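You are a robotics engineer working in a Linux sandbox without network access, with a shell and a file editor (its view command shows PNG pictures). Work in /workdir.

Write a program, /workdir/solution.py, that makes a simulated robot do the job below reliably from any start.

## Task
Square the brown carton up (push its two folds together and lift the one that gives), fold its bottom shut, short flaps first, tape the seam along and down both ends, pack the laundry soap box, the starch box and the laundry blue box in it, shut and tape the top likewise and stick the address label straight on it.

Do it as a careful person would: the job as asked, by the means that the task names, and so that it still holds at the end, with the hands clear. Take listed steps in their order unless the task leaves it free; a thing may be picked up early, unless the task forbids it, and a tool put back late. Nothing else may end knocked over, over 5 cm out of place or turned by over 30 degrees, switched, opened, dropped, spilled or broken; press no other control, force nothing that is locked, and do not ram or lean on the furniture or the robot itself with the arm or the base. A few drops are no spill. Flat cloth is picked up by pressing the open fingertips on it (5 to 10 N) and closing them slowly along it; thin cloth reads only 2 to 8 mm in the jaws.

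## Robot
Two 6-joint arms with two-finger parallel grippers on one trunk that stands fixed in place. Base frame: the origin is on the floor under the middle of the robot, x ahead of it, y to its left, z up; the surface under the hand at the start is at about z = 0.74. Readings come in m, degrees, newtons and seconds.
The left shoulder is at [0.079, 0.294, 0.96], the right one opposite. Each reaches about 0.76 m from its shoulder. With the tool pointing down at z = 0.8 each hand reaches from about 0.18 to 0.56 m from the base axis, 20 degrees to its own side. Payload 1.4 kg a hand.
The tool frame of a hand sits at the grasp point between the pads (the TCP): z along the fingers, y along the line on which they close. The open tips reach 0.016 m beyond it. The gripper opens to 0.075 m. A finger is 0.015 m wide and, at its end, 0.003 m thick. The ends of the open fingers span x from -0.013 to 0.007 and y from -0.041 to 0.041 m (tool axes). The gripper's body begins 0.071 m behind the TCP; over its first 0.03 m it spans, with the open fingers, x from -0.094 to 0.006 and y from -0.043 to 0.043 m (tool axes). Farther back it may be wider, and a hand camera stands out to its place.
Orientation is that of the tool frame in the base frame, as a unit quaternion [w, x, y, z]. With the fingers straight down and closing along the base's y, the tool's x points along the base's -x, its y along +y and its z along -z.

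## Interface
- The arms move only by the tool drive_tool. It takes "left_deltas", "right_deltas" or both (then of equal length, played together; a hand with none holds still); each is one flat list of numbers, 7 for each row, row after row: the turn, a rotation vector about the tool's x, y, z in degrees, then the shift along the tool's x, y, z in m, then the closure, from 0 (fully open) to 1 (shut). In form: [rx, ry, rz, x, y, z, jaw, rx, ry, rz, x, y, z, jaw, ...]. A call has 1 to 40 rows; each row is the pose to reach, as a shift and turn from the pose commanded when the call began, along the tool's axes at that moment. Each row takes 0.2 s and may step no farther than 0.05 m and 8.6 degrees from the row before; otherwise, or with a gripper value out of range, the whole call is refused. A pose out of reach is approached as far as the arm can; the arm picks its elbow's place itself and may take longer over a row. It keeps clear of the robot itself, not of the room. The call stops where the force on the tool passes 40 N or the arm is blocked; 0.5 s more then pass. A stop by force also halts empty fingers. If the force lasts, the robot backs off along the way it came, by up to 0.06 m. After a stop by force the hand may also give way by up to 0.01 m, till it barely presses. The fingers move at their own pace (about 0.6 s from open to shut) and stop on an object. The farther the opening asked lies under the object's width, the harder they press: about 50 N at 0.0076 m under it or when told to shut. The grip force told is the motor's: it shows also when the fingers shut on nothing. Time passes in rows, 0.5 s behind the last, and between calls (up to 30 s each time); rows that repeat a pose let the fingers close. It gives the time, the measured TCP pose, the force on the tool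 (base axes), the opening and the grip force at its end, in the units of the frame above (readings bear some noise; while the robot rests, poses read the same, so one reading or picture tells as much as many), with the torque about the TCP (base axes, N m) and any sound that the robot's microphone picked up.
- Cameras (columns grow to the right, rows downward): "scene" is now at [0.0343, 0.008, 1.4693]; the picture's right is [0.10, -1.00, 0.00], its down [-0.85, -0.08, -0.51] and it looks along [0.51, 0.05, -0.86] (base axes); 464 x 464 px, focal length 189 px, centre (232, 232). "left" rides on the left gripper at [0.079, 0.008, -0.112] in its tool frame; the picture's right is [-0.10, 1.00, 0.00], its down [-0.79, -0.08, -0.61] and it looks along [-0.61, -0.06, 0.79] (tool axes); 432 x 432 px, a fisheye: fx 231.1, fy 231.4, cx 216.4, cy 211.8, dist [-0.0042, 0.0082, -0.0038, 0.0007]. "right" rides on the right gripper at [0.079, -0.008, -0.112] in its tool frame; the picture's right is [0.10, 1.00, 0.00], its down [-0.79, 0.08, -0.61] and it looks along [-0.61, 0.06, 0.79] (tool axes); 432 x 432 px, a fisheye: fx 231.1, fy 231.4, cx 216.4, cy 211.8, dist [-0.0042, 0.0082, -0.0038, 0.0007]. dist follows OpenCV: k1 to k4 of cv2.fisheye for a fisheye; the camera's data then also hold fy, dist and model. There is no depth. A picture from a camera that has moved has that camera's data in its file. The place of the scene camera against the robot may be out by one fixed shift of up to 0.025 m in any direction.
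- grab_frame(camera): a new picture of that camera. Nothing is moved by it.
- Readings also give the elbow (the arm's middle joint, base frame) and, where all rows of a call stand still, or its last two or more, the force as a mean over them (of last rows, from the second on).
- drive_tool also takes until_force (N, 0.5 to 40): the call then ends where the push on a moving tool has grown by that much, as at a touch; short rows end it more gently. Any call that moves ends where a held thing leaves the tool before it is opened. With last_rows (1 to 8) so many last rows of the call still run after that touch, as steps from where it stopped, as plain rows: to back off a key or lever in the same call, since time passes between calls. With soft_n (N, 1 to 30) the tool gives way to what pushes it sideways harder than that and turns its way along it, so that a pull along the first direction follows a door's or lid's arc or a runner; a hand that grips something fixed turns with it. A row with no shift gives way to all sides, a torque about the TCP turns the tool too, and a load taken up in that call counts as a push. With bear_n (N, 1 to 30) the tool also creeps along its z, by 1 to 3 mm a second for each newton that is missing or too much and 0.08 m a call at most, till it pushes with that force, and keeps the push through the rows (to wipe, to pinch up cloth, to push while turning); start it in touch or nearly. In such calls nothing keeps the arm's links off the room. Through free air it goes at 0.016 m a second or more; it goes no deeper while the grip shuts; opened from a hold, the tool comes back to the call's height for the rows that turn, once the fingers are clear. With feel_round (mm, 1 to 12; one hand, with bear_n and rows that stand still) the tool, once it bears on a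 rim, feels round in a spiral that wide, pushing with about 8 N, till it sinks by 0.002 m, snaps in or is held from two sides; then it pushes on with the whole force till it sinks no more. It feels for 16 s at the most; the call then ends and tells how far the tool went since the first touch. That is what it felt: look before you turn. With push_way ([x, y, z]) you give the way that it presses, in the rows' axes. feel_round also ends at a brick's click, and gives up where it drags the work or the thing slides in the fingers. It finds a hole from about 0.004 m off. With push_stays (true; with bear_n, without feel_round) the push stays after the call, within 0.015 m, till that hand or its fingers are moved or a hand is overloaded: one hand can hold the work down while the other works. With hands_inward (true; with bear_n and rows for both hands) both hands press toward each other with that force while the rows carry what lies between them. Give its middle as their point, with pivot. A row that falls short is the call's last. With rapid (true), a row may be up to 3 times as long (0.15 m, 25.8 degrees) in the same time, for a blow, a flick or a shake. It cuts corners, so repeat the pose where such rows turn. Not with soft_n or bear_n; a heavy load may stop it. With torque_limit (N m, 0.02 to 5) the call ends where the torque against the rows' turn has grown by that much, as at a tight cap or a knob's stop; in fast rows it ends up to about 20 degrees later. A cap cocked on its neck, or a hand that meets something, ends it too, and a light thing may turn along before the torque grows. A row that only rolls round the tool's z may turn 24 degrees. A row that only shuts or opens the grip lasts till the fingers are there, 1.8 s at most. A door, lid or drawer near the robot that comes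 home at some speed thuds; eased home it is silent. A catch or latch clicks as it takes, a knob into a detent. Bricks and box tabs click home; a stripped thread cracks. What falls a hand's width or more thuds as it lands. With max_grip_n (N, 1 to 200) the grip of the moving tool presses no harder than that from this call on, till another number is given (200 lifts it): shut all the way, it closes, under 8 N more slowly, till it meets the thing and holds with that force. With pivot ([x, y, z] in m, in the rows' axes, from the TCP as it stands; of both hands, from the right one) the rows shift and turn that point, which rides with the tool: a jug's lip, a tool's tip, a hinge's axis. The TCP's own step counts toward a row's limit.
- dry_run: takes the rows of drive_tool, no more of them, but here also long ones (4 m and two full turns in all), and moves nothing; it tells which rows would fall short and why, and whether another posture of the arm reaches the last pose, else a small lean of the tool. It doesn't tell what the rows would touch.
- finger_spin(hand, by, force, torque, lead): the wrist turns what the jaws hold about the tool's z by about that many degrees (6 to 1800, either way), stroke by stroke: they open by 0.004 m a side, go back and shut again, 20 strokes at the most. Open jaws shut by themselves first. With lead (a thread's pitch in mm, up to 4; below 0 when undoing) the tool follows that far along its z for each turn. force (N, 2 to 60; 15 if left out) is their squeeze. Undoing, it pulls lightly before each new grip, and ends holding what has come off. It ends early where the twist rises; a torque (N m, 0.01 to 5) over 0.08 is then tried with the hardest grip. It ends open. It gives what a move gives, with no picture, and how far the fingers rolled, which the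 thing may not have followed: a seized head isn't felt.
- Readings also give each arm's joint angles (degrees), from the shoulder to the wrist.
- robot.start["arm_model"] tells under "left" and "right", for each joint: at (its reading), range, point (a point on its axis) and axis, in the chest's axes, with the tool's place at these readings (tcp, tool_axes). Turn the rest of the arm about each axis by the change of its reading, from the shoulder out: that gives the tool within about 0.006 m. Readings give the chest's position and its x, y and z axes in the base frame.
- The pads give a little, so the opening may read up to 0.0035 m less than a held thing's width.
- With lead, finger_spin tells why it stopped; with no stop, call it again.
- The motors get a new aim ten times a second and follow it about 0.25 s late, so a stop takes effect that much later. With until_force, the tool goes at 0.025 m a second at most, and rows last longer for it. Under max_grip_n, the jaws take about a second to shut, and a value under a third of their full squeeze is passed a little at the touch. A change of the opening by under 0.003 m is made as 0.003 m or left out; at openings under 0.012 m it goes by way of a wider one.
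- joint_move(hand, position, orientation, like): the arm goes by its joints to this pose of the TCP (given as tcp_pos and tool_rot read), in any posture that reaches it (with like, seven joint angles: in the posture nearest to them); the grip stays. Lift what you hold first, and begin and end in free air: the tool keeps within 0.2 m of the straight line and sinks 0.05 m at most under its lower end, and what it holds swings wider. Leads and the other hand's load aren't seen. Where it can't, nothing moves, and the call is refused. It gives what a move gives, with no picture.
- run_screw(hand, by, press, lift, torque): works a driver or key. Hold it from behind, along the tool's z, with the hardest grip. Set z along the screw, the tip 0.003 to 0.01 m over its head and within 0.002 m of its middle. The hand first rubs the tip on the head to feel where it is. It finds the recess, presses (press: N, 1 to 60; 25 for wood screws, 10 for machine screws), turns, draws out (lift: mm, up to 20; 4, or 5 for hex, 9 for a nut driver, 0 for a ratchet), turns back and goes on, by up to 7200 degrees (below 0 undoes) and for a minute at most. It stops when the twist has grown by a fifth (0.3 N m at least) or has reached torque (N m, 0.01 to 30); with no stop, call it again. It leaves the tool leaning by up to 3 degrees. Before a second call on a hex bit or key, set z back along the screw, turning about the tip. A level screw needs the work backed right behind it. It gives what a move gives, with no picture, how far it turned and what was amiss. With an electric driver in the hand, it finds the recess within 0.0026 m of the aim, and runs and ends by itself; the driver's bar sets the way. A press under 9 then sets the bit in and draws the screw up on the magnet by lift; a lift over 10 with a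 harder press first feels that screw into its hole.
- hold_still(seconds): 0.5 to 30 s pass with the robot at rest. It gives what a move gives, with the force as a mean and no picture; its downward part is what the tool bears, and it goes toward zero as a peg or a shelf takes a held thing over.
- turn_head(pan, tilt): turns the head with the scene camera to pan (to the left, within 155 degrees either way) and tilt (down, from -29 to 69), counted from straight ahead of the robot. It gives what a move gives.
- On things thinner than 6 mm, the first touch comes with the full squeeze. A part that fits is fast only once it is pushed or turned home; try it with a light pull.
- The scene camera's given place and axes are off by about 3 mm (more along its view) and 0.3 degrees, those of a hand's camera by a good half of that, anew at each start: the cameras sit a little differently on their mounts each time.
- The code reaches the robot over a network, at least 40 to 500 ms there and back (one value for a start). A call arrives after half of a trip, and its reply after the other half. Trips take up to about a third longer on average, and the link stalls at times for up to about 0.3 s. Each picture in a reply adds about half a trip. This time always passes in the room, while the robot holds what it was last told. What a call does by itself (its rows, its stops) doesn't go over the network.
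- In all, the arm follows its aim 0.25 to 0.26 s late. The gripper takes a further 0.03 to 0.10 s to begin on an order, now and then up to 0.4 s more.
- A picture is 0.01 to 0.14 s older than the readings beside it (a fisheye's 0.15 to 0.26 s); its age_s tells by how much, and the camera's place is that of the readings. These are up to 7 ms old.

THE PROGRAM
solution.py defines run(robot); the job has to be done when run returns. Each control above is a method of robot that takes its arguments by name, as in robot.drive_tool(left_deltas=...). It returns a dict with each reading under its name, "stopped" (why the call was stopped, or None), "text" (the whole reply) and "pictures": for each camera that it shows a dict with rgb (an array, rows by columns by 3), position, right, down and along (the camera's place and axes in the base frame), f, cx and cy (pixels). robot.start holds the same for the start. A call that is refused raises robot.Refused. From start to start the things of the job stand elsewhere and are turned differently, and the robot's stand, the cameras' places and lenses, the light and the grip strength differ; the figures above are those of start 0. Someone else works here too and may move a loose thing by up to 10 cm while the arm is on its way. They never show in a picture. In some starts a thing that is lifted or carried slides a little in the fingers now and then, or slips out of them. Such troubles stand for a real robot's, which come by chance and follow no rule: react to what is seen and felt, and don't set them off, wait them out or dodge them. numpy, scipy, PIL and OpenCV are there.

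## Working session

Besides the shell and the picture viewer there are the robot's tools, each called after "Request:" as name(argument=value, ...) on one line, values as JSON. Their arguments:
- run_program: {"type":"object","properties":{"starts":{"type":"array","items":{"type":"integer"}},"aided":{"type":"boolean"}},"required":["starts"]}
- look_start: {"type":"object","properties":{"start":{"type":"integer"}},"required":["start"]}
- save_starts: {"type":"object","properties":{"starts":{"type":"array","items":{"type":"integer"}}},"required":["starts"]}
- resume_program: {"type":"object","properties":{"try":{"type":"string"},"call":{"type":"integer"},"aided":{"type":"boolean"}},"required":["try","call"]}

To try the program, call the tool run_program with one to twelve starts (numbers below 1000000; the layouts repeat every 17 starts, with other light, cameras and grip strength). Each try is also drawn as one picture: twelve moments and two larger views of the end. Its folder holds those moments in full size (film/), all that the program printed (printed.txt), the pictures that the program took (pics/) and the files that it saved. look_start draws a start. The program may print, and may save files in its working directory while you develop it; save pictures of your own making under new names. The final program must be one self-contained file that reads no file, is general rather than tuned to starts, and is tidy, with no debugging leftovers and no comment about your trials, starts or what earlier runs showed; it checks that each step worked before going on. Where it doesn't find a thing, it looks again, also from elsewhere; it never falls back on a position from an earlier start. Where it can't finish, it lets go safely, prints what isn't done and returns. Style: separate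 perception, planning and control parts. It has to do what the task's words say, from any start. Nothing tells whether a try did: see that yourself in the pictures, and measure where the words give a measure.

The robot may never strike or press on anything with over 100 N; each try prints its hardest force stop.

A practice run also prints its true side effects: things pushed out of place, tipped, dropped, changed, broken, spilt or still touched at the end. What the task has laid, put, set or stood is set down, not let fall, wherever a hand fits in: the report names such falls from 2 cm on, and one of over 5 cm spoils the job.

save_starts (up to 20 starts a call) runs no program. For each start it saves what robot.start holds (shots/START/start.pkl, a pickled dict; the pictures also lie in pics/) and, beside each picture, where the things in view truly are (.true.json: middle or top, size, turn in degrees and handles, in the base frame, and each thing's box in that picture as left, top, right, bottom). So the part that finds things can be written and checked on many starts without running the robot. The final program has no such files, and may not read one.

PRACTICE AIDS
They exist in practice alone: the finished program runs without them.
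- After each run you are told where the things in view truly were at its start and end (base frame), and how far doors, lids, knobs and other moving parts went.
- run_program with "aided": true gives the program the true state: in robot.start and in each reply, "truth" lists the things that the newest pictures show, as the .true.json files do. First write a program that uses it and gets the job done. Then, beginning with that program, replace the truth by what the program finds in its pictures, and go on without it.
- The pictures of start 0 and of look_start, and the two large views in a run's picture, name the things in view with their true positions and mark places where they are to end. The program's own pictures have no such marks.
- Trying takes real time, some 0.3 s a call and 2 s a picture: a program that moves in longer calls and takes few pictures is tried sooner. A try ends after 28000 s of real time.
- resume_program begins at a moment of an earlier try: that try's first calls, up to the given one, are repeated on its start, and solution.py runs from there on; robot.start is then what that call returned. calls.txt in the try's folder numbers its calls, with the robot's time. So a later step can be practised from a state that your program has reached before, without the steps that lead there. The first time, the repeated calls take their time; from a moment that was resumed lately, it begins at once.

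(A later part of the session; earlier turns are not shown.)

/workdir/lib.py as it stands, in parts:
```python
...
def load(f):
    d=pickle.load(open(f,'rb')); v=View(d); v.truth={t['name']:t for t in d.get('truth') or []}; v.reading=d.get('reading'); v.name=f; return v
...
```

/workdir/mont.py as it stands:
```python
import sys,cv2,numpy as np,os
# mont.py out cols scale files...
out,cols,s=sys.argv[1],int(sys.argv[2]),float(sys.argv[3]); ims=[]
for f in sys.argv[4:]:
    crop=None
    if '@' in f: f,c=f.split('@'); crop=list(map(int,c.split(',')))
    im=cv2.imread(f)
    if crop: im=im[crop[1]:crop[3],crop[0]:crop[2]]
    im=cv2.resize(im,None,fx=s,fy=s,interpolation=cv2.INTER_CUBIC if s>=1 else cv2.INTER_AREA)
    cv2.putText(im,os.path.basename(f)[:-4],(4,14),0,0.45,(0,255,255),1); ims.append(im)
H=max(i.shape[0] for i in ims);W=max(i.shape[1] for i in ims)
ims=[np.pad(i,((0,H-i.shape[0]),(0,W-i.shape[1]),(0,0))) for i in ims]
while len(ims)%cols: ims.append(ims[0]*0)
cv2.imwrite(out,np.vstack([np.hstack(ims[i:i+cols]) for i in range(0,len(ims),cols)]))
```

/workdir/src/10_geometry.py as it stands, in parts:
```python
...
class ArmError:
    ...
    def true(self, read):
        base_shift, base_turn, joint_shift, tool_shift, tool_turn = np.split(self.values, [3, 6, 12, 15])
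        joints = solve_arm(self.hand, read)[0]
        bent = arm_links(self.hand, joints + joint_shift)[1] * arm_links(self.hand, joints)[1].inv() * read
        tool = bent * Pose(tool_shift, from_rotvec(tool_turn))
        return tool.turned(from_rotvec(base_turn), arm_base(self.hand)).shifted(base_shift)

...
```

```bash
cd /workdir && ls && cat mk.sh lg.sh sc.sh && wc -l src/* exp/* && cat src/10_geometry.py src/12_things.py
```

```text
__pycache__
armerr.pkl
chk.py
exp
kin_fit.py
lay.py
lg.sh
lib.py
mk.sh
mont.py
pics
runs
sc.sh
shots
solution.py
src
start0
t1.py
t10.py
t2.py
t3.py
t4.py
t5.py
t6.py
t7.py
t8.py
t9.py
t_kin.py
up.py
v
z.py
#!/bin/bash
# mk.sh exp.py [run call]: library + dev layer + experiment
cd /workdir
{ cat $(ls src/[0-8]*.py | sort); echo; echo "BASE_CALL=${3:-0}"
if [ -n "$2" ] && [ -f runs/$2/s/$3 ]; then echo "SAVED='$(base64 -w0 runs/$2/s/$3)'"; else echo "SAVED=None"; [ -n "$2" ] && echo "no saved state" >&2; fi
cat src/dev.py exp/common.py "$1"; } > solution.py; python3 -m py_compile solution.py
#!/bin/bash
# lg.sh [run] : compact log of newest run
R=${1:-$(ls -d /workdir/runs/* | tail -1)}; echo $R
grep -v "grab_frame\|!! stopped" $R/log.txt | sed -e "s/'position.*} t=/} t=/; s/_deltas//g; s/drive_tool //; s/stop=None//; s/the force on the tool changed.*/touch/; s/['{}]//g; s/, / /g" | awk '/^     /{sub(/^ +/," "); printf "%s",$0; next}{printf "\n%s",$0}END{print ""}' | cut -c1-${W:-260}
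tail -n 12 $R/printed.txt | cut -c1-300
#!/bin/bash
# sc.sh [cols] : montage of the newest run's scene pictures
cd /workdir; R=$(ls -d runs/* | tail -1); python3 mont.py v/a.png ${1:-4} ${2:-1.5} $(for f in $R/k/*scene.png; do echo $f@${C:-140,80,400,330}; done)
  205 src/10_geometry.py
   61 src/12_things.py
   44 src/15_view.py
  126 src/20_control.py
   75 src/30_planning.py
   63 src/dev.py
  173 exp/common.py
   34 exp/e1.py
    9 exp/e10.py
   14 exp/e11.py
    4 exp/e12.py
   10 exp/e13.py
   12 exp/e14.py
   10 exp/e15.py
    7 exp/e16.py
   17 exp/e17.py
   10 exp/e18.py
   26 exp/e19.py
   28 exp/e2.py
    7 exp/e20.py
   34 exp/e3.py
   22 exp/e4.py
   14 exp/e5.py
   12 exp/e6.py
   14 exp/e7.py
   19 exp/e8.py
   11 exp/e9.py
 1061 total
import cv2
import numpy as np
from scipy.optimize import least_squares
from scipy.spatial.distance import cdist
from scipy.spatial.transform import Rotation


# ============================================================================
# Geometry
# ============================================================================

X, Y, Z = np.eye(3)


def vec(*values):
    return np.array(values, float)


def unit(v):
    v = np.asarray(v, float)
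    return v / np.linalg.norm(v)


def rot(axis, degrees):
    return Rotation.from_rotvec(unit(axis) * np.radians(degrees)).as_matrix()


def rotvec(R):
    """Rotation vector of R, in degrees."""
    return np.degrees(Rotation.from_matrix(R).as_rotvec())


def from_rotvec(degrees):
    return Rotation.from_rotvec(np.radians(degrees)).as_matrix()


def frame(z, x):
    """Axes with z as given and x as near to the given one as can be."""
    z = unit(z)
    x = unit(np.asarray(x, float) - z * np.dot(x, z))
    return np.column_stack([x, np.cross(z, x), z])


def heading(degrees):
    return vec(np.cos(np.radians(degrees)), np.sin(np.radians(degrees)), 0.0)


def yaw_of(v):
    return float(np.degrees(np.arctan2(v[1], v[0])))


def wrap(degrees, period=360.0):
    return (degrees + period / 2) % period - period / 2


class Pose:
    """A place p and axes R; `a * b` chains poses and `a(points)` carries points."""

    def __init__(self, p=(0, 0, 0), R=None):
        self.p = np.array(p, float)
        self.R = np.eye(3) if R is None else np.array(R, float)

    def __mul__(self, other):
        return Pose(self.p + self.R @ other.p, self.R @ other.R)

    def __call__(self, points):
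        return np.asarray(points, float) @ self.R.T + self.p

    def inv(self):
        return Pose(-self.R.T @ self.p, self.R.T)

    def shifted(self, d):
        return Pose(self.p + d, self.R)

    def turned(self, R, about=None):
        about = self.p if about is None else about
        return Pose(about + R @ (self.p - about), R @ self.R)

    def toward(self, other, t):
        turn = from_rotvec(t * rotvec(self.R.T @ other.R))
        return Pose(self.p + t * (other.p - self.p), self.R @ turn)

    def gap(self, other):
        """Distance in metres and in degrees."""
        return np.linalg.norm(self.p - other.p), np.linalg.norm(rotvec(self.R.T @ other.R))

    def quaternion(self):
        return [float(v) for v in np.roll(Rotation.from_matrix(self.R).as_quat(), 1)]

    @staticmethod
    def from_quaternion(p, q):
        return Pose(p, Rotation.from_quat(np.roll(q, -1)).as_matrix())


DOWN = frame(-Z, -X)


# ============================================================================
# Arm model
# ============================================================================

HANDS = ("left", "right")
SIDE = {"left": 1.0, "right": -1.0}
UPPER_ARM, FOREARM, FOREARM_CRANK, WRIST_LINK = 0.264, 0.2523, 13.76, 0.074
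TCP_FROM_WRIST = vec(0.044, 0.0, 0.1663)
JOINT_LOW = vec(-148, -88, 2, -88, 2, -118)
JOINT_HIGH = vec(173, 118, 175, 88, 178, 118)


def arm_base(hand):
    return vec(0.06, 0.3 * SIDE[hand], 0.96)


def solve_arm(hand, pose):
    """Joint angles for a tool pose and their least distance from a limit (below 0: out of reach)."""
    wrist = pose.p - pose.R @ TCP_FROM_WRIST - arm_base(hand)
    azimuth = yaw_of(wrist)
    out = heading(azimuth)
    across = np.cross(Z, out)
    z = pose.R[:, 2]
    swing = np.degrees(np.arcsin(np.clip(z @ across, -1, 1)))
    pitch = np.arctan2(z @ out, z[2]) % (2 * np.pi)
    if pitch > 1.75 * np.pi:
        pitch -= 2 * np.pi
    r = wrist @ out - 0.02 - WRIST_LINK * np.sin(pitch)
    h = wrist[2] - WRIST_LINK * np.cos(pitch)
    span = np.hypot(r, h)
    cosine = (span ** 2 - UPPER_ARM ** 2 - FOREARM ** 2) / (2 * UPPER_ARM * FOREARM)
    bend = np.arccos(np.clip(cosine, -1, 1))
    shoulder = np.degrees(np.arctan2(r, h) - np.arctan2(FOREARM * np.sin(bend), UPPER_ARM + FOREARM * np.cos(bend)))
    elbow = np.degrees(bend) + FOREARM_CRANK
    x_rest = np.cos(pitch) * out - np.sin(pitch) * Z
    roll = np.degrees(np.arctan2(np.cross(x_rest, pose.R[:, 0]) @ z, x_rest @ pose.R[:, 0]))
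    side = SIDE[hand]
    joints = vec(-side * azimuth, shoulder, elbow, np.degrees(pitch) - shoulder - elbow, 90 + side * swing, -side * roll)
    stretch = 1000 * (UPPER_ARM + FOREARM - 0.004 - span)
    return joints, float(min(np.min(joints - JOINT_LOW), np.min(JOINT_HIGH - joints), stretch))


def arm_links(hand, joints):
    """Shoulder, elbow, wrist pitch joint and wrist centre, and the tool's pose."""
    side = SIDE[hand]
    out = heading(-side * joints[0])
    across = np.cross(Z, out)

    def lean(degrees):
        return np.sin(np.radians(degrees)) * out + np.cos(np.radians(degrees)) * Z

    shoulder = arm_base(hand) + 0.02 * out
    elbow = shoulder + UPPER_ARM * lean(joints[1])
    knuckle = elbow + FOREARM * lean(joints[1] + joints[2] - FOREARM_CRANK)
    pitch = joints[1] + joints[2] + joints[3]
    wrist = knuckle + WRIST_LINK * lean(pitch)
    swing = np.radians(side * (joints[4] - 90))
    z = np.cos(swing) * lean(pitch) + np.sin(swing) * across
    R = rot(z, -side * joints[5]) @ frame(z, lean(pitch + 90))
    return np.array([shoulder, elbow, knuckle, wrist]), Pose(wrist + R @ TCP_FROM_WRIST, R)


def reach_margin(hand, *poses):
    return min(solve_arm(hand, pose)[1] for pose in poses)


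def arm_jacobian(hand, joints):
    """Tool velocity and spin (6 x 6, base axes) for each joint's turning, per radian."""
    side = SIDE[hand]
    (shoulder, elbow, knuckle, wrist), tool = arm_links(hand, joints)
    across = np.cross(Z, heading(-side * joints[0]))
    axes = np.array([-side * Z, across, across, across, side * np.cross(unit(wrist - knuckle), across), -side * tool.R[:, 2]])
    points = np.array([arm_base(hand), shoulder, elbow, knuckle, wrist, wrist])
    return np.vstack([np.cross(axes, tool.p - points).T, axes.T])


JOINT_STIFFNESS = vec(4.2, 4.2, 4.2, 0.24, 0.24, 0.2)   # N m per degree


def pressing(hand, pose, force, at=None):
    """The pose to command so that the soft arm stands at `pose` and exerts `force` at the point `at`."""
    joints = solve_arm(hand, pose)[0]
    lever = 0.016 * pose.R[:, 2] if at is None else at - pose.p
    torques = arm_jacobian(hand, joints).T @ np.r_[force, np.cross(lever, force)]
    return arm_links(hand, joints + torques / JOINT_STIFFNESS)[1]


class ArmError:
    """How a hand truly stands against its reading: shifts of the arm's base, its joints and the tool."""

    SPREAD = vec(*[0.012, 0.005, 0.005], *[0.8] * 3, *[0.7, 0.8, 0.8, 2.2, 1.5, 1.8], *[0.002] * 3, *[0.5] * 3)

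    def __init__(self, hand, values=None):
        self.hand = hand
        self.values = np.zeros(len(self.SPREAD)) if values is None else values

    def true(self, read):
        base_shift, base_turn, joint_shift, tool_shift, tool_turn = np.split(self.values, [3, 6, 12, 15])
        joints = solve_arm(self.hand, read)[0]
        bent = arm_links(self.hand, joints + joint_shift)[1] * arm_links(self.hand, joints)[1].inv() * read
        tool = bent * Pose(tool_shift, from_rotvec(tool_turn))
        return tool.turned(from_rotvec(base_turn), arm_base(self.hand)).shifted(base_shift)

    def read(self, true):
        read = true
        for _ in range(3):
            read = read * self.true(read).inv() * true
        return read


# ============================================================================
# Shapes of the things
# ============================================================================

TABLE_Z = 0.74


class Block:
    """An oblong with its middle and axes at `pose`."""

    def __init__(self, pose, size):
        self.pose = pose
        self.half = np.asarray(size, float) / 2

    def distance(self, points):
        q = np.abs((points - self.pose.p) @ self.pose.R) - self.half
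        return np.linalg.norm(np.maximum(q, 0), axis=-1) + np.minimum(q.max(axis=-1), 0)


LENGTH, WIDTH, HEIGHT = 0.200, 0.140, 0.096   # between the creases
CARD, FLAP = 0.004, 0.072
BOTTOM, TOP = -1, 1
LEFT, BACK, RIGHT, FRONT = range(4)
SHORT_WALLS, LONG_WALLS = (LEFT, RIGHT), (BACK, FRONT)


class Carton:
    """The carton's frame has x to its left wall, y to its back wall and z to its top.

    `square` is the angle by which it is opened (90: square); a flap's angle is 90 when it is shut.
    """

    def __init__(self, pose, square=90.0):
        self.pose = pose
        self.square = square
        self.flaps = {(end, wall): 0.0 for end in (BOTTOM, TOP) for wall in range(4)}

    def wall(self, wall):
        """A wall's middle, with x along it, y to the inside and z to the carton's top; and its length."""
        long_side, short_side = LENGTH * X, WIDTH * heading(180 - self.square)
        along = (short_side, -long_side, -short_side, long_side)[wall]
        middle = (long_side, short_side, -long_side, -short_side)[wall] / 2
        R = frame(Z, along)
        return self.pose * Pose(middle - CARD / 2 * R[:, 1], R), np.linalg.norm(along)

    def hinge(self, end, wall):
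        """A flap's hinge, with x along it, y to the inside and z the way that the open flap stands."""
        pose, _ = self.wall(wall)
        rise = HEIGHT / 2 - (CARD if wall in SHORT_WALLS else 0)
        return pose * Pose(end * rise * Z, np.diag([end, 1, end]))

    def flap(self, end, wall):
        pose = self.hinge(end, wall) * Pose(R=rot(X, -self.flaps[end, wall])) * Pose(FLAP / 2 * Z)
        return Block(pose, (self.wall(wall)[1] - 0.006, CARD, FLAP))

    def blocks(self):
        walls = [Block(pose, (length, CARD, HEIGHT - 2 * CARD * (wall in SHORT_WALLS)))
                 for wall in range(4) for pose, length in [self.wall(wall)]]
        return walls + [self.flap(*key) for key in self.flaps]
```

```bash
cd /workdir && cat src/15_view.py src/20_control.py src/30_planning.py src/dev.py
```

```text
# ============================================================================
# Cameras
# ============================================================================

class View:
    """A picture with its camera: projects points and casts rays in the base frame."""

    def __init__(self, picture):
        self.rgb = np.asarray(picture["rgb"], np.uint8)
        axes = np.column_stack([picture["right"], picture["down"], picture["along"]])
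        self.pose = Pose(picture["position"], Rotation.from_matrix(axes).as_matrix())
        self.focal = vec(picture["f"], picture.get("fy", picture["f"]))
        self.centre = vec(picture["cx"], picture["cy"]) - 0.5
        self.dist = np.asarray(picture["dist"], float) if picture.get("model") == "fisheye" else None

    def _bent(self, angle):
        return angle * (1 + sum(k * angle ** (2 * i + 2) for i, k in enumerate(self.dist)))

    def project(self, points):
        q = (np.asarray(points, float) - self.pose.p) @ self.pose.R
        if self.dist is None:
            return q[..., :2] / np.maximum(q[..., 2:], 1e-3) * self.focal + self.centre
        radius = np.maximum(np.linalg.norm(q[..., :2], axis=-1, keepdims=True), 1e-9)
        return q[..., :2] / radius * self._bent(np.arctan2(radius, q[..., 2:])) * self.focal + self.centre

    def rays(self, pixels):
        q = (np.asarray(pixels, float) - self.centre) / self.focal
        radius = np.maximum(np.linalg.norm(q, axis=-1, keepdims=True), 1e-9)
        if self.dist is None:
            angle = np.arctan(radius)
        else:
            angle = radius
            for _ in range(4):
                angle = angle + radius - self._bent(angle)
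        return np.concatenate([q / radius * np.sin(angle), np.cos(angle)], axis=-1) @ self.pose.R.T

    def on_plane(self, pixels, point, normal=Z):
        rays = self.rays(pixels)
        return self.pose.p + rays * (np.dot(point - self.pose.p, normal) / (rays @ normal))[..., None]

    def on_level(self, pixels, z):
        return self.on_plane(pixels, z * Z)


# ============================================================================
# Control
# ============================================================================

ROW_TIME, MAX_ROWS = 0.2, 40
FULL_OPENING = 0.075
OPEN, SHUT = 0.0, 1.0


class StepFailed(Exception):
    pass


def jaw_for(opening):
    return float(np.clip(1 - opening / FULL_OPENING, 0, 1))


class Arms:
    """Moves the hands through poses of the base frame and keeps the newest readings."""

    def __init__(self, robot):
        self.robot = robot
        self.reading = robot.start
        self.error = {hand: ArmError(hand) for hand in HANDS}
        self.aim = {hand: self.read_pose(hand) for hand in HANDS}
        self.jaw = {hand: SHUT if self.reading[hand + "_grip_force"] > 5 else jaw_for(self.opening(hand)) for hand in HANDS}

    def read_pose(self, hand):
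        return Pose.from_quaternion(self.reading[hand + "_tcp_pos"], self.reading[hand + "_tool_rot"])

    def pose(self, hand):
        """Where the hand stands."""
        return self.error[hand].true(self.read_pose(hand))

    def goal(self, hand):
        """Where the hand was last sent."""
        return self.error[hand].true(self.aim[hand])

    def rest(self, hand):
        """In free air: counts further moves from where the hand has come to rest."""
        self.aim[hand] = self.read_pose(hand)

    def force(self, hand):
        return np.array(self.reading[hand + "_force"])

    def opening(self, hand):
        return self.reading[hand + "_opening"]

    def joints(self, hand):
        return np.delete(self.reading[hand + "_joint angles"], 2)

    def play(self, rows, **options):
        """Plays rows {hand: [(pose, jaw), ...]}; returns why it was stopped, or None."""
        count = len(next(iter(rows.values())))
        for first in range(0, count, MAX_ROWS):
            deltas = {}
            for hand, steps in rows.items():
                back = self.aim[hand].inv()
                flat = []
                for pose, jaw in steps[first:first + MAX_ROWS]:
                    step = back * pose
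                    flat += [*rotvec(step.R), *step.p, jaw]
                deltas[hand + "_deltas"] = [round(float(v), 5) for v in flat]
            self.reading = self.robot.drive_tool(**deltas, **options)
            stopped = self.reading["stopped"] or ("out of reach" if "out of reach" in self.reading["text"] else None)
            for hand, steps in rows.items():
                self.aim[hand], self.jaw[hand] = steps[first:first + MAX_ROWS][-1]
                if stopped or "bear_n" in options or "soft_n" in options:
                    self.aim[hand] = self.read_pose(hand)
            if stopped:
                return stopped
        return None

    def follow(self, paths, speed=0.15, spin=40.0, **options):
        """Moves hands together along {hand: [pose or (pose, jaw), ...]}, in straight pieces."""
        rows = {hand: [] for hand in paths}
        at = {hand: (self.aim[hand], self.jaw[hand]) for hand in paths}
        for stops in zip(*paths.values()):
            goals = {hand: stop if isinstance(stop, tuple) else (stop, at[hand][1]) for hand, stop in zip(paths, stops)}
            goals = {hand: (self.error[hand].read(pose), jaw) for hand, (pose, jaw) in goals.items()}
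            gaps = np.array([at[hand][0].gap(goals[hand][0]) for hand in paths]).max(axis=0)
            count = max(1, int(np.ceil(max(gaps[0] / speed, gaps[1] / spin) / ROW_TIME - 1e-6)))
            for hand in paths:
                (a, jaw_a), (b, jaw_b) = at[hand], goals[hand]
                rows[hand] += [(a.toward(b, t), jaw_a + t * (jaw_b - jaw_a)) for t in np.arange(1, count + 1) / count]
            at = goals
        return self.play(rows, **options)

    def move(self, hand, *stops, **options):
        return self.follow({hand: list(stops)}, **options)

    def shift(self, hand, d, **options):
        return self.move(hand, self.goal(hand).shifted(d), **options)

    def grip(self, hand, jaw, **options):
        return self.play({hand: [(self.aim[hand], jaw)]}, **options)

    def balls(self, hand):
        return arm_balls(hand, solve_arm(hand, self.pose(hand))[0], hand_balls(self.opening(hand)))

    def travel(self, hand, pose, blocks, jaw=None, load=None, speed=0.22):
        """Takes a hand to a pose through free air, clear of the blocks and of the other arm."""
        jaw = self.jaw[hand] if jaw is None else jaw
        on_tool = np.vstack([hand_balls(self.opening(hand)), hand_balls(FULL_OPENING * (1 - jaw)) if load is None else load])
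        other = self.balls(HANDS[hand == "left"])
        (start, _), (goal, margin) = solve_arm(hand, self.goal(hand)), solve_arm(hand, pose)
        way = margin > 0 and find_way(start, goal, lambda joints: clearance(arm_balls(hand, joints, on_tool), blocks, other))
        if not way:
            raise StepFailed(f"the {hand} hand finds no clear way")
        postures = np.vstack([joint_line(a, b, 2.0)[1:] for a, b in zip(way, way[1:])])
        poses = [self.goal(hand)] + [arm_links(hand, joints)[1] for joints in postures]
        steps = np.array([a.gap(b) for a, b in zip(poses, poses[1:])])
        elapsed = np.r_[0, np.cumsum(np.maximum(steps[:, 0] / speed, steps[:, 1] / 38.0))]
        progress = np.linspace(0, 1, 2 + int(elapsed[-1] / ROW_TIME))[1:]
        places = np.interp(progress * elapsed[-1], elapsed, np.arange(len(poses)))
        rows = [poses[min(int(at), len(poses) - 2)].toward(poses[min(int(at) + 1, len(poses) - 1)], at - min(int(at), len(poses) - 2)) for at in places]
        rows = [(self.error[hand].read(row), self.jaw[hand] + t * (jaw - self.jaw[hand])) for row, t in zip(rows, progress)]
        return self.play({hand: rows})

    def wait(self, seconds):
        self.reading = self.robot.hold_still(seconds=seconds)

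    def look(self, camera):
        return View(self.robot.grab_frame(camera=camera)["pictures"][camera])


# ============================================================================
# Planning
# ============================================================================

def hand_balls(opening):
    """Balls (x, y, z, radius in tool axes) that cover a hand; those of the fingertips come first."""
    balls = []
    for t in np.linspace(0, 1, 7):
        thickness = 0.003 + 0.021 * t
        for x in np.linspace(0.007 - thickness / 2, -0.013 - 0.075 * t + thickness / 2, 2 + int(3.5 * t)):
            balls += [(x, side * (opening + thickness) / 2, 0.0145 - 0.078 * t, thickness / 2 + 0.001) for side in (-1, 1)]
    balls += [(x, y, -0.083, 0.014) for x in np.linspace(-0.082, -0.006, 4) for y in np.linspace(-0.032, 0.032, 4)]
    balls += [(-0.044, 0, z, 0.033) for z in np.linspace(-0.11, -0.19, 4)]
    balls += [(x, 0, -0.12, 0.010) for x in (0.0, 0.02, 0.04, 0.06)] + [(0.086, 0, -0.121, 0.024)]
    return np.array(balls)


def carried(pose, balls):
    return np.column_stack([pose(balls[:, :3]), balls[:, 3]])


def arm_balls(hand, joints, on_tool):
    """Balls that cover an arm, with the balls `on_tool` riding on its tool."""
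    (shoulder, elbow, knuckle, wrist), tool = arm_links(hand, joints)
    motor = wrist + 0.06 * np.cross(unit(wrist - knuckle), np.cross(Z, heading(-SIDE[hand] * joints[0])))
    links = [np.linspace([*(shoulder + elbow) / 2, 0.045], [*elbow, 0.05], 3), np.linspace([*elbow, 0.04], [*knuckle, 0.04], 7),
             [[*motor, 0.04], [*(motor + knuckle) / 2, 0.035]]]
    return np.vstack([carried(tool, on_tool), *links])


def clearance(balls, blocks=(), others=None):
    """Least gap between the balls and the blocks or other balls."""
    gaps = [np.min(block.distance(balls[:, :3]) - balls[:, 3]) for block in blocks]
    if others is not None:
        gaps.append(np.min(cdist(balls[:, :3], others[:, :3]) - balls[:, 3:] - others[:, 3]))
    return float(min(gaps, default=1.0))


def joint_line(a, b, step=4.0):
    return np.linspace(a, b, 2 + int(np.abs(b - a).max() / step))


def find_way(start, goal, gap_at, wanted=0.03):
    """Joint postures from start to goal that keep `wanted` clear, or as clear as the ends are."""
    ends = [(start, gap_at(start)), (goal, gap_at(goal))]

    def clear(a, b):
        line = joint_line(a, b)
        for joints in line[np.argsort(np.abs(np.linspace(-1, 1, len(line))))]:
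            needed = min([wanted] + [gap - 0.003 + 0.001 * np.abs(joints - end).max() for end, gap in ends])
            if gap_at(joints) < needed:
                return False
        return True

    if clear(start, goal):
        return [start, goal]
    random = np.random.default_rng(0)
    trees = [[[start]], [[goal]]]
    for attempt in range(400):
        own, other = trees[attempt % 2], trees[1 - attempt % 2]
        branch = own[random.integers(len(own))]
        toward = (other[0][0] - branch[-1]) * random.uniform(0, 0.6)
        via = branch[-1] + toward + random.normal(vec(0, -10, -8, 0, 0, 0), min(8 + attempt / 6, 30))
        via = np.clip(via, JOINT_LOW + 5, JOINT_HIGH - 5)
        if not clear(branch[-1], via):
            continue
        own.append(branch + [via])
        nearest = min(other, key=lambda way: np.abs(way[-1] - via).max())
        for rest in (other[0], nearest):
            if clear(via, rest[-1]):
                way = own[-1] + rest[::-1]
                return way[::-1] if attempt % 2 else way
    return None


# ---- development only ----
import pickle, time, os, sys, io, base64, zlib
np.set_printoptions(precision=4, suppress=True, linewidth=200)
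class _P(pickle.Pickler):
    def persistent_id(self, o):
        if isinstance(o, Spy): return '@robot'
        if isinstance(o, type) and globals().get(o.__name__) is o and o.__module__ == Pose.__module__: return o.__name__
def freeze(o):
    b = io.BytesIO(); _P(b, 2).dump(o); return zlib.compress(b.getvalue())
def thaw(b, robot=None):
    u = pickle.Unpickler(io.BytesIO(zlib.decompress(b))); u.persistent_load = lambda n: robot if n == '@robot' else globals()[n]
    return u.load()
class Spy:
    def __init__(self, robot):
        self.r = robot; self.start = robot.start; self.Refused = robot.Refused; self.n = BASE_CALL; self.arms = None; self.keep = {}
        self.truth = {}; self.note(robot.start); self.f = open('log.txt', 'w'); self.last = robot.start
        os.makedirs('k', exist_ok=True); os.makedirs('s', exist_ok=True)
    def note(self, rep):
        for t in rep.get('truth', []) or []: self.truth[t['name']] = t
        if rep.get('truth'): self.seen = {t['name']: t for t in rep['truth']}
    def attach(self):
        A = self.arms = Arms(self)
        if SAVED: A.aim, A.jaw, self.keep = thaw(base64.b64decode(SAVED), self)
        return A
    def dump(self):
        if self.arms: open(f's/{self.n}', 'wb').write(freeze((self.arms.aim, self.arms.jaw, self.keep)))
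    def __getattr__(self, name):
        def call(**kw):
            self.dump()
            self.n += 1
            rep = getattr(self.r, name)(**kw)
            self.note(rep)
            opts = {k: (len(v) // 7 if k.endswith('deltas') else v) for k, v in kw.items()}
            line = f"{self.n} {name} {opts} t={rep.get('time_s')} stop={rep.get('stopped')}"
            for h in HANDS:
                if h + '_tcp_pos' in rep and (h + '_deltas' in kw or kw.get('hand') == h or name == 'hold_still'):
                    line += f"\n     {h[0].upper()} p={rep[h+'_tcp_pos']} F={rep[h+'_force']} o={rep[h+'_opening']}"
            known = ('time_s', 'left_', 'right_', 'chest', 'head pan', 'left joints allow', 'right joints allow', 'taken')
            extra = [l for l in rep.get('text', '').split('\n') if not l.startswith(known)]
            if extra: line += '\n     !! ' + ' | '.join(extra)
            self.f.write(line + '\n'); self.f.flush()
            if name == 'grab_frame':
                c = kw['camera']
                pic = dict(rep['pictures'][c]); pic['truth'] = rep.get('truth'); pic['reading'] = {k: v for k, v in self.last.items() if k not in ('pictures', 'truth', 'text')}
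                pickle.dump(pic, open(f'k/{self.n:03d}_{c}.pkl', 'wb'))
                cv2.imwrite(f'k/{self.n:03d}_{c}.png', np.asarray(pic['rgb'])[..., ::-1])
            elif 'time_s' in rep: self.last = rep
            return rep
        return call
    def say(self, *a):
        s = ' '.join(str(x) for x in a); self.f.write('# ' + s + '\n'); self.f.flush()
    def angles(self):
        return ' '.join(f"{''.join(w[0] for w in n.split()[2:])}={t['now']:.0f}" for n, t in sorted(self.truth.items()) if 'now' in t)
    def fine(self):
        return ' '.join(f"{''.join(w[0] for w in n.split()[2:])}={t['now']:.1f}" for n, t in sorted(self.truth.items()) if 'now' in t)
    def where(self, name='brown carton'):
        t = self.truth.get(name, {}); return f"{t.get('centre')} yaw={t.get('yaw')} tilt={t.get('tilt')}"
def run(robot):
    S = Spy(robot); A = S.attach()
    try: main(S, A, S.keep)
    finally: S.dump()
```

```bash
cd /workdir && cat exp/common.py exp/e20.py
```

```text
def cal0(A):
    A.error['left'].values=vec(0.0154, 0.0009, 0.0015, 0.8532, 0.297, -0.2147, 0.1644, -0.3613, 0.1609, 2.7239, 0.0795, -1.0374, -0.0002, -0.0006, 0.0009, 0.0169, -0.1254, 0.1074)
    A.error['right'].values=vec(-0.0036, 0.0001, 0.0029, 0.3732, 0.0603, -0.8316, -0.6367, 0.028, 0.1129, -0.7261, -1.6167, 3.1362, -0.0014, 0.0019, 0.0027, 0.2626, 0.1264, 0.1504)
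def tube(S):
    T=S.truth; l,r=vec(*T['brown carton left wall']['centre']),vec(*T['brown carton right wall']['centre'])
    return (l+r)/2, unit(l-r), vec(*T['brown carton back wall']['axis'])
def hold(h,c,u,phi,a,cam,d=0.104):
    f=unit(np.cross(u,Z)); s=SIDE[h]
    dd=np.cos(np.radians(phi))*f-np.sin(np.radians(phi))*Z
    z=np.cos(np.radians(a))*dd-s*np.sin(np.radians(a))*u
    R=frame(z,-cam*s*u)
    return Pose(c+s*(d+0.007)*u-0.016*z,R)
def turn(S,A,c0,u,h0,h1,c1=None,F=7,off=0*Z,par=None,opening=0.055):
    par=par or {'left':(58,-1,35),'right':(45,1,10)}
    c1=vec(*(c0 if c1 is None else c1)[:2],0.74+h1); jaw=jaw_for(opening)
    H=lambda h,c,phi,out=0: hold(h,c,u,phi+par[h][2],*par[h][:2],d=0.104+out)
    P=lambda h,c,phi: pressing(h,H(h,c,phi),-SIDE[h]*F*u)
    path=[]
    for t in np.linspace(0,1,10):
        a=np.radians(90*t); c=c0+(c1-c0)*t; c[2]=0.74+h0*np.cos(a)+h1*np.sin(a)+0.02
        path.append((c+rot(u,90*t)@off,90*t))
    path.append((c1+rot(u,90)@off,90))
    S.say('margins',[[int(reach_margin(h,P(h,*s))) for s in path] for h in HANDS])
    for h in HANDS: A.travel(h,H(h,c0+off,0,0.025),room(S)+[Block(Pose(c0,frame(Z,u)),(0.21,2*h1,2*h0))],jaw); A.rest(h)
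    for h in HANDS: A.look(h)
    A.follow({h:[H(h,c0+off,0),P(h,c0+off,0)] for h in HANDS},speed=0.04); S.say(S.angles(),tube(S))
    A.look('scene')
    A.follow({h:[P(h,*s) for s in path[:-1]] for h in HANDS},speed=0.08,spin=25); A.look('scene'); S.say(S.angles(),tube(S))
    A.follow({h:[P(h,*path[-1])] for h in HANDS},speed=0.04,spin=25); S.say(S.angles(),tube(S))
    A.follow({h:[H(h,*path[-1]),H(h,*path[-1],0.025),H(h,path[-1][0]+0.04*Z,70,0.05)] for h in HANDS},speed=0.08); A.look('scene'); S.say(S.angles(),tube(S))
def room(S,skip=()):
    B=[Block(Pose((0.6,0,0.64)),(0.7,2,0.2)),Block(Pose((0,0,1.0)),(0.1,0.1,1.2)),Block(Pose((0,0,0.7)),(0.33,0.8,0.32)),Block(Pose((0.72,-0.18,0.87)),(0.16,0.44,0.27))]
    for n,t in S.truth.items():
        if 'size' in t and 'centre' in t and 'carton' not in n and 'leaflet' not in n and n not in skip: B.append(Block(Pose(t['centre'],rot(Z,t['yaw'])),t['size']))
    return B
def pinch_turn(S,A,h,hinge,u,h1,c1,b0=25,b1=-10):
    f=unit(np.cross(u,Z)); edge=vec(*c1[:2],0.74)-0.074*f
    def plan(cam,skew):
        def H(at,phi,back=0):
            d=np.cos(np.radians(phi))*f-np.sin(np.radians(phi))*Z
            R=frame(d,cam*u); R=rot(R[:,1],skew)@R
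            return Pose(at-0.042*d-back*R[:,2],R)
        roll=lambda psi: edge+rot(u,psi)@(-(h1+0.048)*f+0.146*Z)
        return [H(hinge,b0,0.05),H(hinge,b0),H((hinge+roll(50))/2+0.025*Z,25+b0*0.8),H(roll(50)+0.012*Z,50+b0*0.5)]+[H(roll(p),p+b) for p,b in ((55,8),(65,2),(75,b1/2),(83,b1),(90,b1))]
    path=max((plan(c,k) for c in (1,-1) for k in (-30,-15,0,15,30)),key=lambda p:reach_margin(h,*p))
    S.say('margins',[int(reach_margin(h,p)) for p in path])
    A.travel(h,path[0],room(S)+[Block(Pose(hinge+0.048*f-0.072*Z,frame(Z,u)),(0.25,0.24,0.15))],jaw_for(0.06)); A.rest(h); A.look(h)
    A.move(h,path[1],speed=0.08); A.grip(h,SHUT); S.say(S.angles()); A.look('scene')
    A.move(h,*path[2:4],speed=0.1,spin=30); A.look('scene'); S.say(S.angles(),tube(S))
    A.move(h,*path[4:],speed=0.08); A.look('scene'); S.say(S.angles(),tube(S))
    A.grip(h,jaw_for(0.05)); A.move(h,A.goal(h)*Pose(-0.05*Z)); A.look('scene'); S.say(S.angles(),tube(S))
def short_pose(h,c,u,ang,rho=0.05,off=0):
    s=SIDE[h]; a=np.radians(ang); n=s*u*np.cos(a)+Z*np.sin(a)
    tip=c+s*0.102*u+rho*(-s*u*np.sin(a)+Z*np.cos(a))+(0.002+off)*n
    tilt=np.radians(np.interp(ang,[0,60,135],[42,35,25]))
    R=frame(-s*u*np.sin(tilt)-Z*np.cos(tilt),s*u)
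    corner=vec(np.interp(ang,[60,100],[-0.013,0.007]) if ang<100 else 0.007,0,0.016)
    return Pose(tip-R@corner,R)
ROLLER=vec(0.141,-0.050,0)
GRIP=Pose((-0.06,-0.0235,-0.002),rot(Z,3)@rot(Y,-40)@DOWN)
def gun_pose(centre,lean,travel=Y):
    R=rot(np.cross(Z,travel),lean)@np.column_stack([-Z,-travel,np.cross(Z,travel)])
    return Pose(centre-R@ROLLER,R)*GRIP
def take_gun(S,A,K):
    t=S.truth['blue tape gun']; G=K['gun']=Pose(t['centre'],rot(Z,t['yaw']))*GRIP
    A.travel('right',G.shifted(0.06*Z),room(S),OPEN); A.rest('right'); A.look('right'); A.move('right',G,speed=0.06); A.grip('right',SHUT); A.wait(0.5)
    A.shift('right',0.15*Z,speed=0.08); A.wait(0.5); A.look('right'); S.say(S.truth['blue tape gun'])
GUN_BALLS=np.array([[*GRIP.inv()(vec(x,y,0)),r] for x,y,r in ((0.141,-0.05,0.03),(0.09,-0.03,0.035),(0.033,0.009,0.062),(-0.05,-0.025,0.02),(-0.14,-0.028,0.02))])
def roller(A): return (A.pose('right')*GRIP.inv())(ROLLER)
def gunsay(S,A,tag=''):
    G=A.pose('right')*GRIP.inv(); t=S.truth['blue tape gun']
    S.say(tag,'roller',roller(A),'n',G.R[:,2],'centre',G.p,'true',t['centre'],t['yaw'],t['tilt'])
WN={'left':LEFT,'back':BACK,'right':RIGHT,'front':FRONT}
def carton_from(T,old=None):
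    C=Carton(Pose(),90.0 if old is None else old.square)
    if old: C.flaps=dict(old.flaps)
    for n,t in T.items():
        w=n.split()
        if n.startswith('brown carton') and 'now' in t:
            if w[3]=='wall': C.square=180-t['now'] if w[2]=='back' else t['now']
            else: C.flaps[TOP if w[3]=='top' else BOTTOM,WN[w[2]]]=t['now']
    a,b=[],[]
    for n,t in T.items():
        w=n.split()
        if n=='brown carton': a.append(C.wall(FRONT)[0].p); b.append(t['centre'])
        elif n.startswith('brown carton') and 'now' in t:
            if w[3]=='wall': a.append(C.wall(WN[w[2]])[0].p); b.append(t['centre'])
            else:
                k=(TOP if w[3]=='top' else BOTTOM,WN[w[2]]); a+=[C.flap(*k).pose.p,C.hinge(*k).p]; b+=[t['centre'],t['pivot']]
    a,b=np.array(a),np.array(b)
    if len(a)<4: return old
    R=Rotation.align_vectors(b-b.mean(0),a-a.mean(0))[0].as_matrix()
    C.pose=Pose(b.mean(0)-R@a.mean(0),R); C.res=np.abs(C.pose(a)-b).max(); return C
def see(S,A,K,tag='',cam='scene'):
    A.look(cam); C=K['C']=carton_from(S.seen,K.get('C'))
    S.say(tag,'c',C.pose.p,'x',C.pose.R[:,0].round(2),'z',C.pose.R[:,2].round(2),'sq',C.square,'B',[C.flaps[BOTTOM,w] for w in range(4)],'T',[C.flaps[TOP,w] for w in range(4)]); return C
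def pinch(C,end,wall,bend,cam,skew=0,along=0,depth=0.03):
    F=C.hinge(end,wall)*Pose(R=rot(X,-bend))
    return F*Pose((along,0,FLAP-depth),rot(Y,skew)@frame(-Z,cam*X))
def corners(C):
    S=np.array([[x,y,z] for x in(-1,1) for y in(-1,1) for z in(-1,1)])
    return np.vstack([b.pose(S*b.half) for b in C.blocks()])
def placed(C,pose):
    D=Carton(pose,C.square); D.flaps=dict(C.flaps); return D
def standing(place,head,end):
    return Pose(vec(*place[:2],TABLE_Z+(0.12 if end==BOTTOM else 0.05)),frame(end*Z,heading(head)))
def plan_turn(C,goal,end,wall,hand):
    up=rot(np.cross(end*C.pose.R[:,2],Z),90); axis=np.cross(end*C.pose.R[:,2],Z)
    local=C.pose.inv()(corners(C)); best=None
    for flip in (0,180):
      yaw=wrap(yaw_of(goal.R[:,0])+flip-yaw_of(up@C.pose.R[:,0]))
      if abs(yaw)>125: continue
      for start in (0.0,0.3,0.6):
        way=[]
        for t in np.linspace(0,1,11):
            R=rot(Z,yaw*np.clip((t-start)/(1-start),0,1))@rot(axis,90*min(t/0.8,1))@C.pose.R
            p=C.pose.p+t*(goal.p-C.pose.p); p[2]=TABLE_Z-(local@R.T)[:,2].min()+0.015*min(1,t*5); way.append(placed(C,Pose(p,R)))
        way.append(placed(C,Pose(goal.p,R)))
        for cam in (1,-1):
          for skew in (-20,-10,0,10,20):
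            for b1 in ((-25,-10,0),(-35,-10,0),(-35,0,0),(-35,-10,-12)):
              P=[pinch(D,end,wall,b,cam,skew) for D,b in zip(way,np.interp(np.linspace(0,1,12),[0,0.5,1],b1))]
              m=reach_margin(hand,P[0]*Pose(-0.05*Z),*P)
              if best is None or m>best[0]: best=(m,P,(flip,int(yaw),start,cam,skew,b1),way[-1])
    return best
def fold_pose(C,end,wall,angle,R,rho=0.048,off=0,along=0):
    F=C.hinge(end,wall)*Pose(R=rot(X,-angle)); n=-F.R[:,1]
    tips=vec([0.007,0,0.016],[-0.013,0,0.016])@R.T
    w=np.exp(-(tips@n)/0.002); w/=w.sum()
    return Pose(F(vec(along,-CARD/2-off,rho))-w@tips,R)
def take_flap(S,A,h,C,end,wall,P):
    F=C.flap(end,wall).pose; tip=P(0.016*Z); along=F.inv()(tip)[0]
    at=lambda d: Pose(F(vec(along,0,FLAP/2-d))-0.016*P.R[:,2],P.R)
    S.say('take',[int(reach_margin(h,p)) for p in (at(-0.015),at(0.04),P)])
    A.travel(h,at(-0.015),room(S)+C.blocks(),OPEN); A.rest(h); A.move(h,at(0.04),speed=0.08); A.move(h,(P,jaw_for(0.02)),speed=0.04); A.grip(h,SHUT)
    if A.opening(h)<0.0015: raise StepFailed('no flap')
def aiming(head,down,cam):
    z=np.cos(np.radians(down))*heading(head)-np.sin(np.radians(down))*Z
    return frame(z,cam*heading(head+90))

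SHUT_BALLS=hand_balls(0)
def tilted(head,fore,side,cam):
    return frame(np.tan(np.radians(fore))*heading(head)+np.tan(np.radians(side))*heading(head+90)-Z,heading(head+180+cam))
def stroke_options(C,end,wall,hand,cands,blocks,angs,rho,along):
    out=[]
    for par,R in cands:
        P=[fold_pose(C,end,wall,a,R,rho,0,along) for a in angs]
        sol=[solve_arm(hand,p) for p in P]; m=min(s[1] for s in sol)
        if m<6: continue
        B=np.array([arm_balls(hand,s[0],SHUT_BALLS) for s in sol])
        g=clearance(B.reshape(-1,4),blocks)
        if g>0: out.append((min(g,m/1000),par,R,B))
    return sorted(out,key=lambda o:-o[0])
def plan_shorts(C,end,blocks,angs=(0,30,60,90,112),rho=0.055):
    near,far=sorted(SHORT_WALLS,key=lambda w:C.wall(w)[0].p[0]); head=yaw_of(C.wall(far)[0].p-C.wall(near)[0].p)
    B=blocks+C.blocks()[:4]+[C.flap(end,w) for w in LONG_WALLS]; res=[]
    for off in (0,0.012,0.024):
        al=lambda w: off*np.sign(C.hinge(end,w).R[:,0]@heading(head-90))
        L=stroke_options(C,end,near,'left',[((p,q,c),tilted(head,p,q,c)) for p in (25,35,45,55) for q in (0,-12,-24,-36) for c in (0,-30,-60,-90)],B,angs,rho,al(near))
        R=stroke_options(C,end,far,'right',[((p,q,c),tilted(head,p,q,c)) for p in (5,15,25,35,45) for q in (-15,0,15) for c in (45,70,90,110)],B,angs,rho,al(far))
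        for l in L[:25]:
            for r in R[:25]:
                g=min(clearance(a,(),b) for a,b in zip(l[3],r[3]))
                res.append((round(min(l[0],r[0],g*0.7),4),off,l[1],r[1],round(l[0],3),round(r[0],3),round(g,3),{'left':(near,l[2],al(near)),'right':(far,r[2],al(far))}))
    return sorted(res,key=lambda r:-r[0])
def fold_shorts(S,A,K,end):
    C=see(S,A,K); r=plan_shorts(C,end,room(S))[0]; S.say(r[:-1]); G=r[-1]
    P=lambda h,a,off=0: fold_pose(C,end,G[h][0],a,G[h][1],0.055,off,G[h][2])
    for h in ('right','left'):
        A.travel(h,P(h,0,0.03),room(S)+C.blocks(),SHUT); A.rest(h)
    def go(*angs): A.follow({h:[P(h,a) for a in angs] for h in HANDS},speed=0.04); S.say(angs,S.angles())
    go(0,15); go(30,45); go(60,75); see(S,A,K); go(90); go(100,112); see(S,A,K); go(100,90,75,60); see(S,A,K)
    A.follow({h:[A.goal(h)*Pose(-0.07*Z)] for h in HANDS}); A.wait(3); return see(S,A,K)
def main(S,A,K):
    cal0(A); C=see(S,A,K)
    A.shift('right',-0.02*Z,until_force=4); C=see(S,A,K,'landed')
    for i in range(2):
        A.shift('right',C.pose.R[:,0]*WIDTH*np.cos(np.radians(C.square)),speed=0.04); C=see(S,A,K,'dragged')
    A.grip('right',jaw_for(0.03)); A.move('right',A.goal('right')*Pose(-0.06*Z))
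    fold_shorts(S,A,K,BOTTOM)
```

View /workdir/start0/pics/000_scene.png

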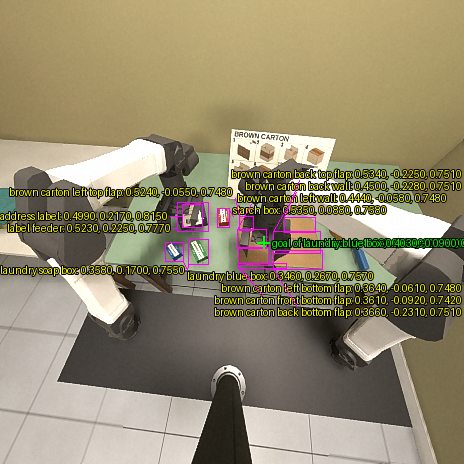

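```bash
cd /workdir && ls runs | tail -3; ls runs/027_start0 runs/027_start0/k runs/027_start0/film; cat runs/027_start0/printed.txt | cut -c1-400; python3 - <<'E'
import json
for t in json.load(open('shots/0/pics/000_scene.true.json')): print(t)
E
```

```text
025_start0
026_start0
027_start0
runs/027_start0:
calls.txt
film
film.png
k
log.txt
pics
printed.txt
s
solution.py

runs/027_start0/film:
00_62s.png
01_69s.png
02_81s.png
03_81s.png
04_83s.png
05_85s.png
06_89s.png
07_97s.png
08_100s.png
09_102s.png
10_109s.png
11_109s.png

runs/027_start0/k:
060_scene.pkl
060_scene.png
062_scene.pkl
062_scene.png
064_scene.pkl
064_scene.png
066_scene.pkl
066_scene.png
069_scene.pkl
069_scene.png
075_scene.pkl
075_scene.png
078_scene.pkl
078_scene.png
080_scene.pkl
080_scene.png
083_scene.pkl
083_scene.png
time_s
things
```

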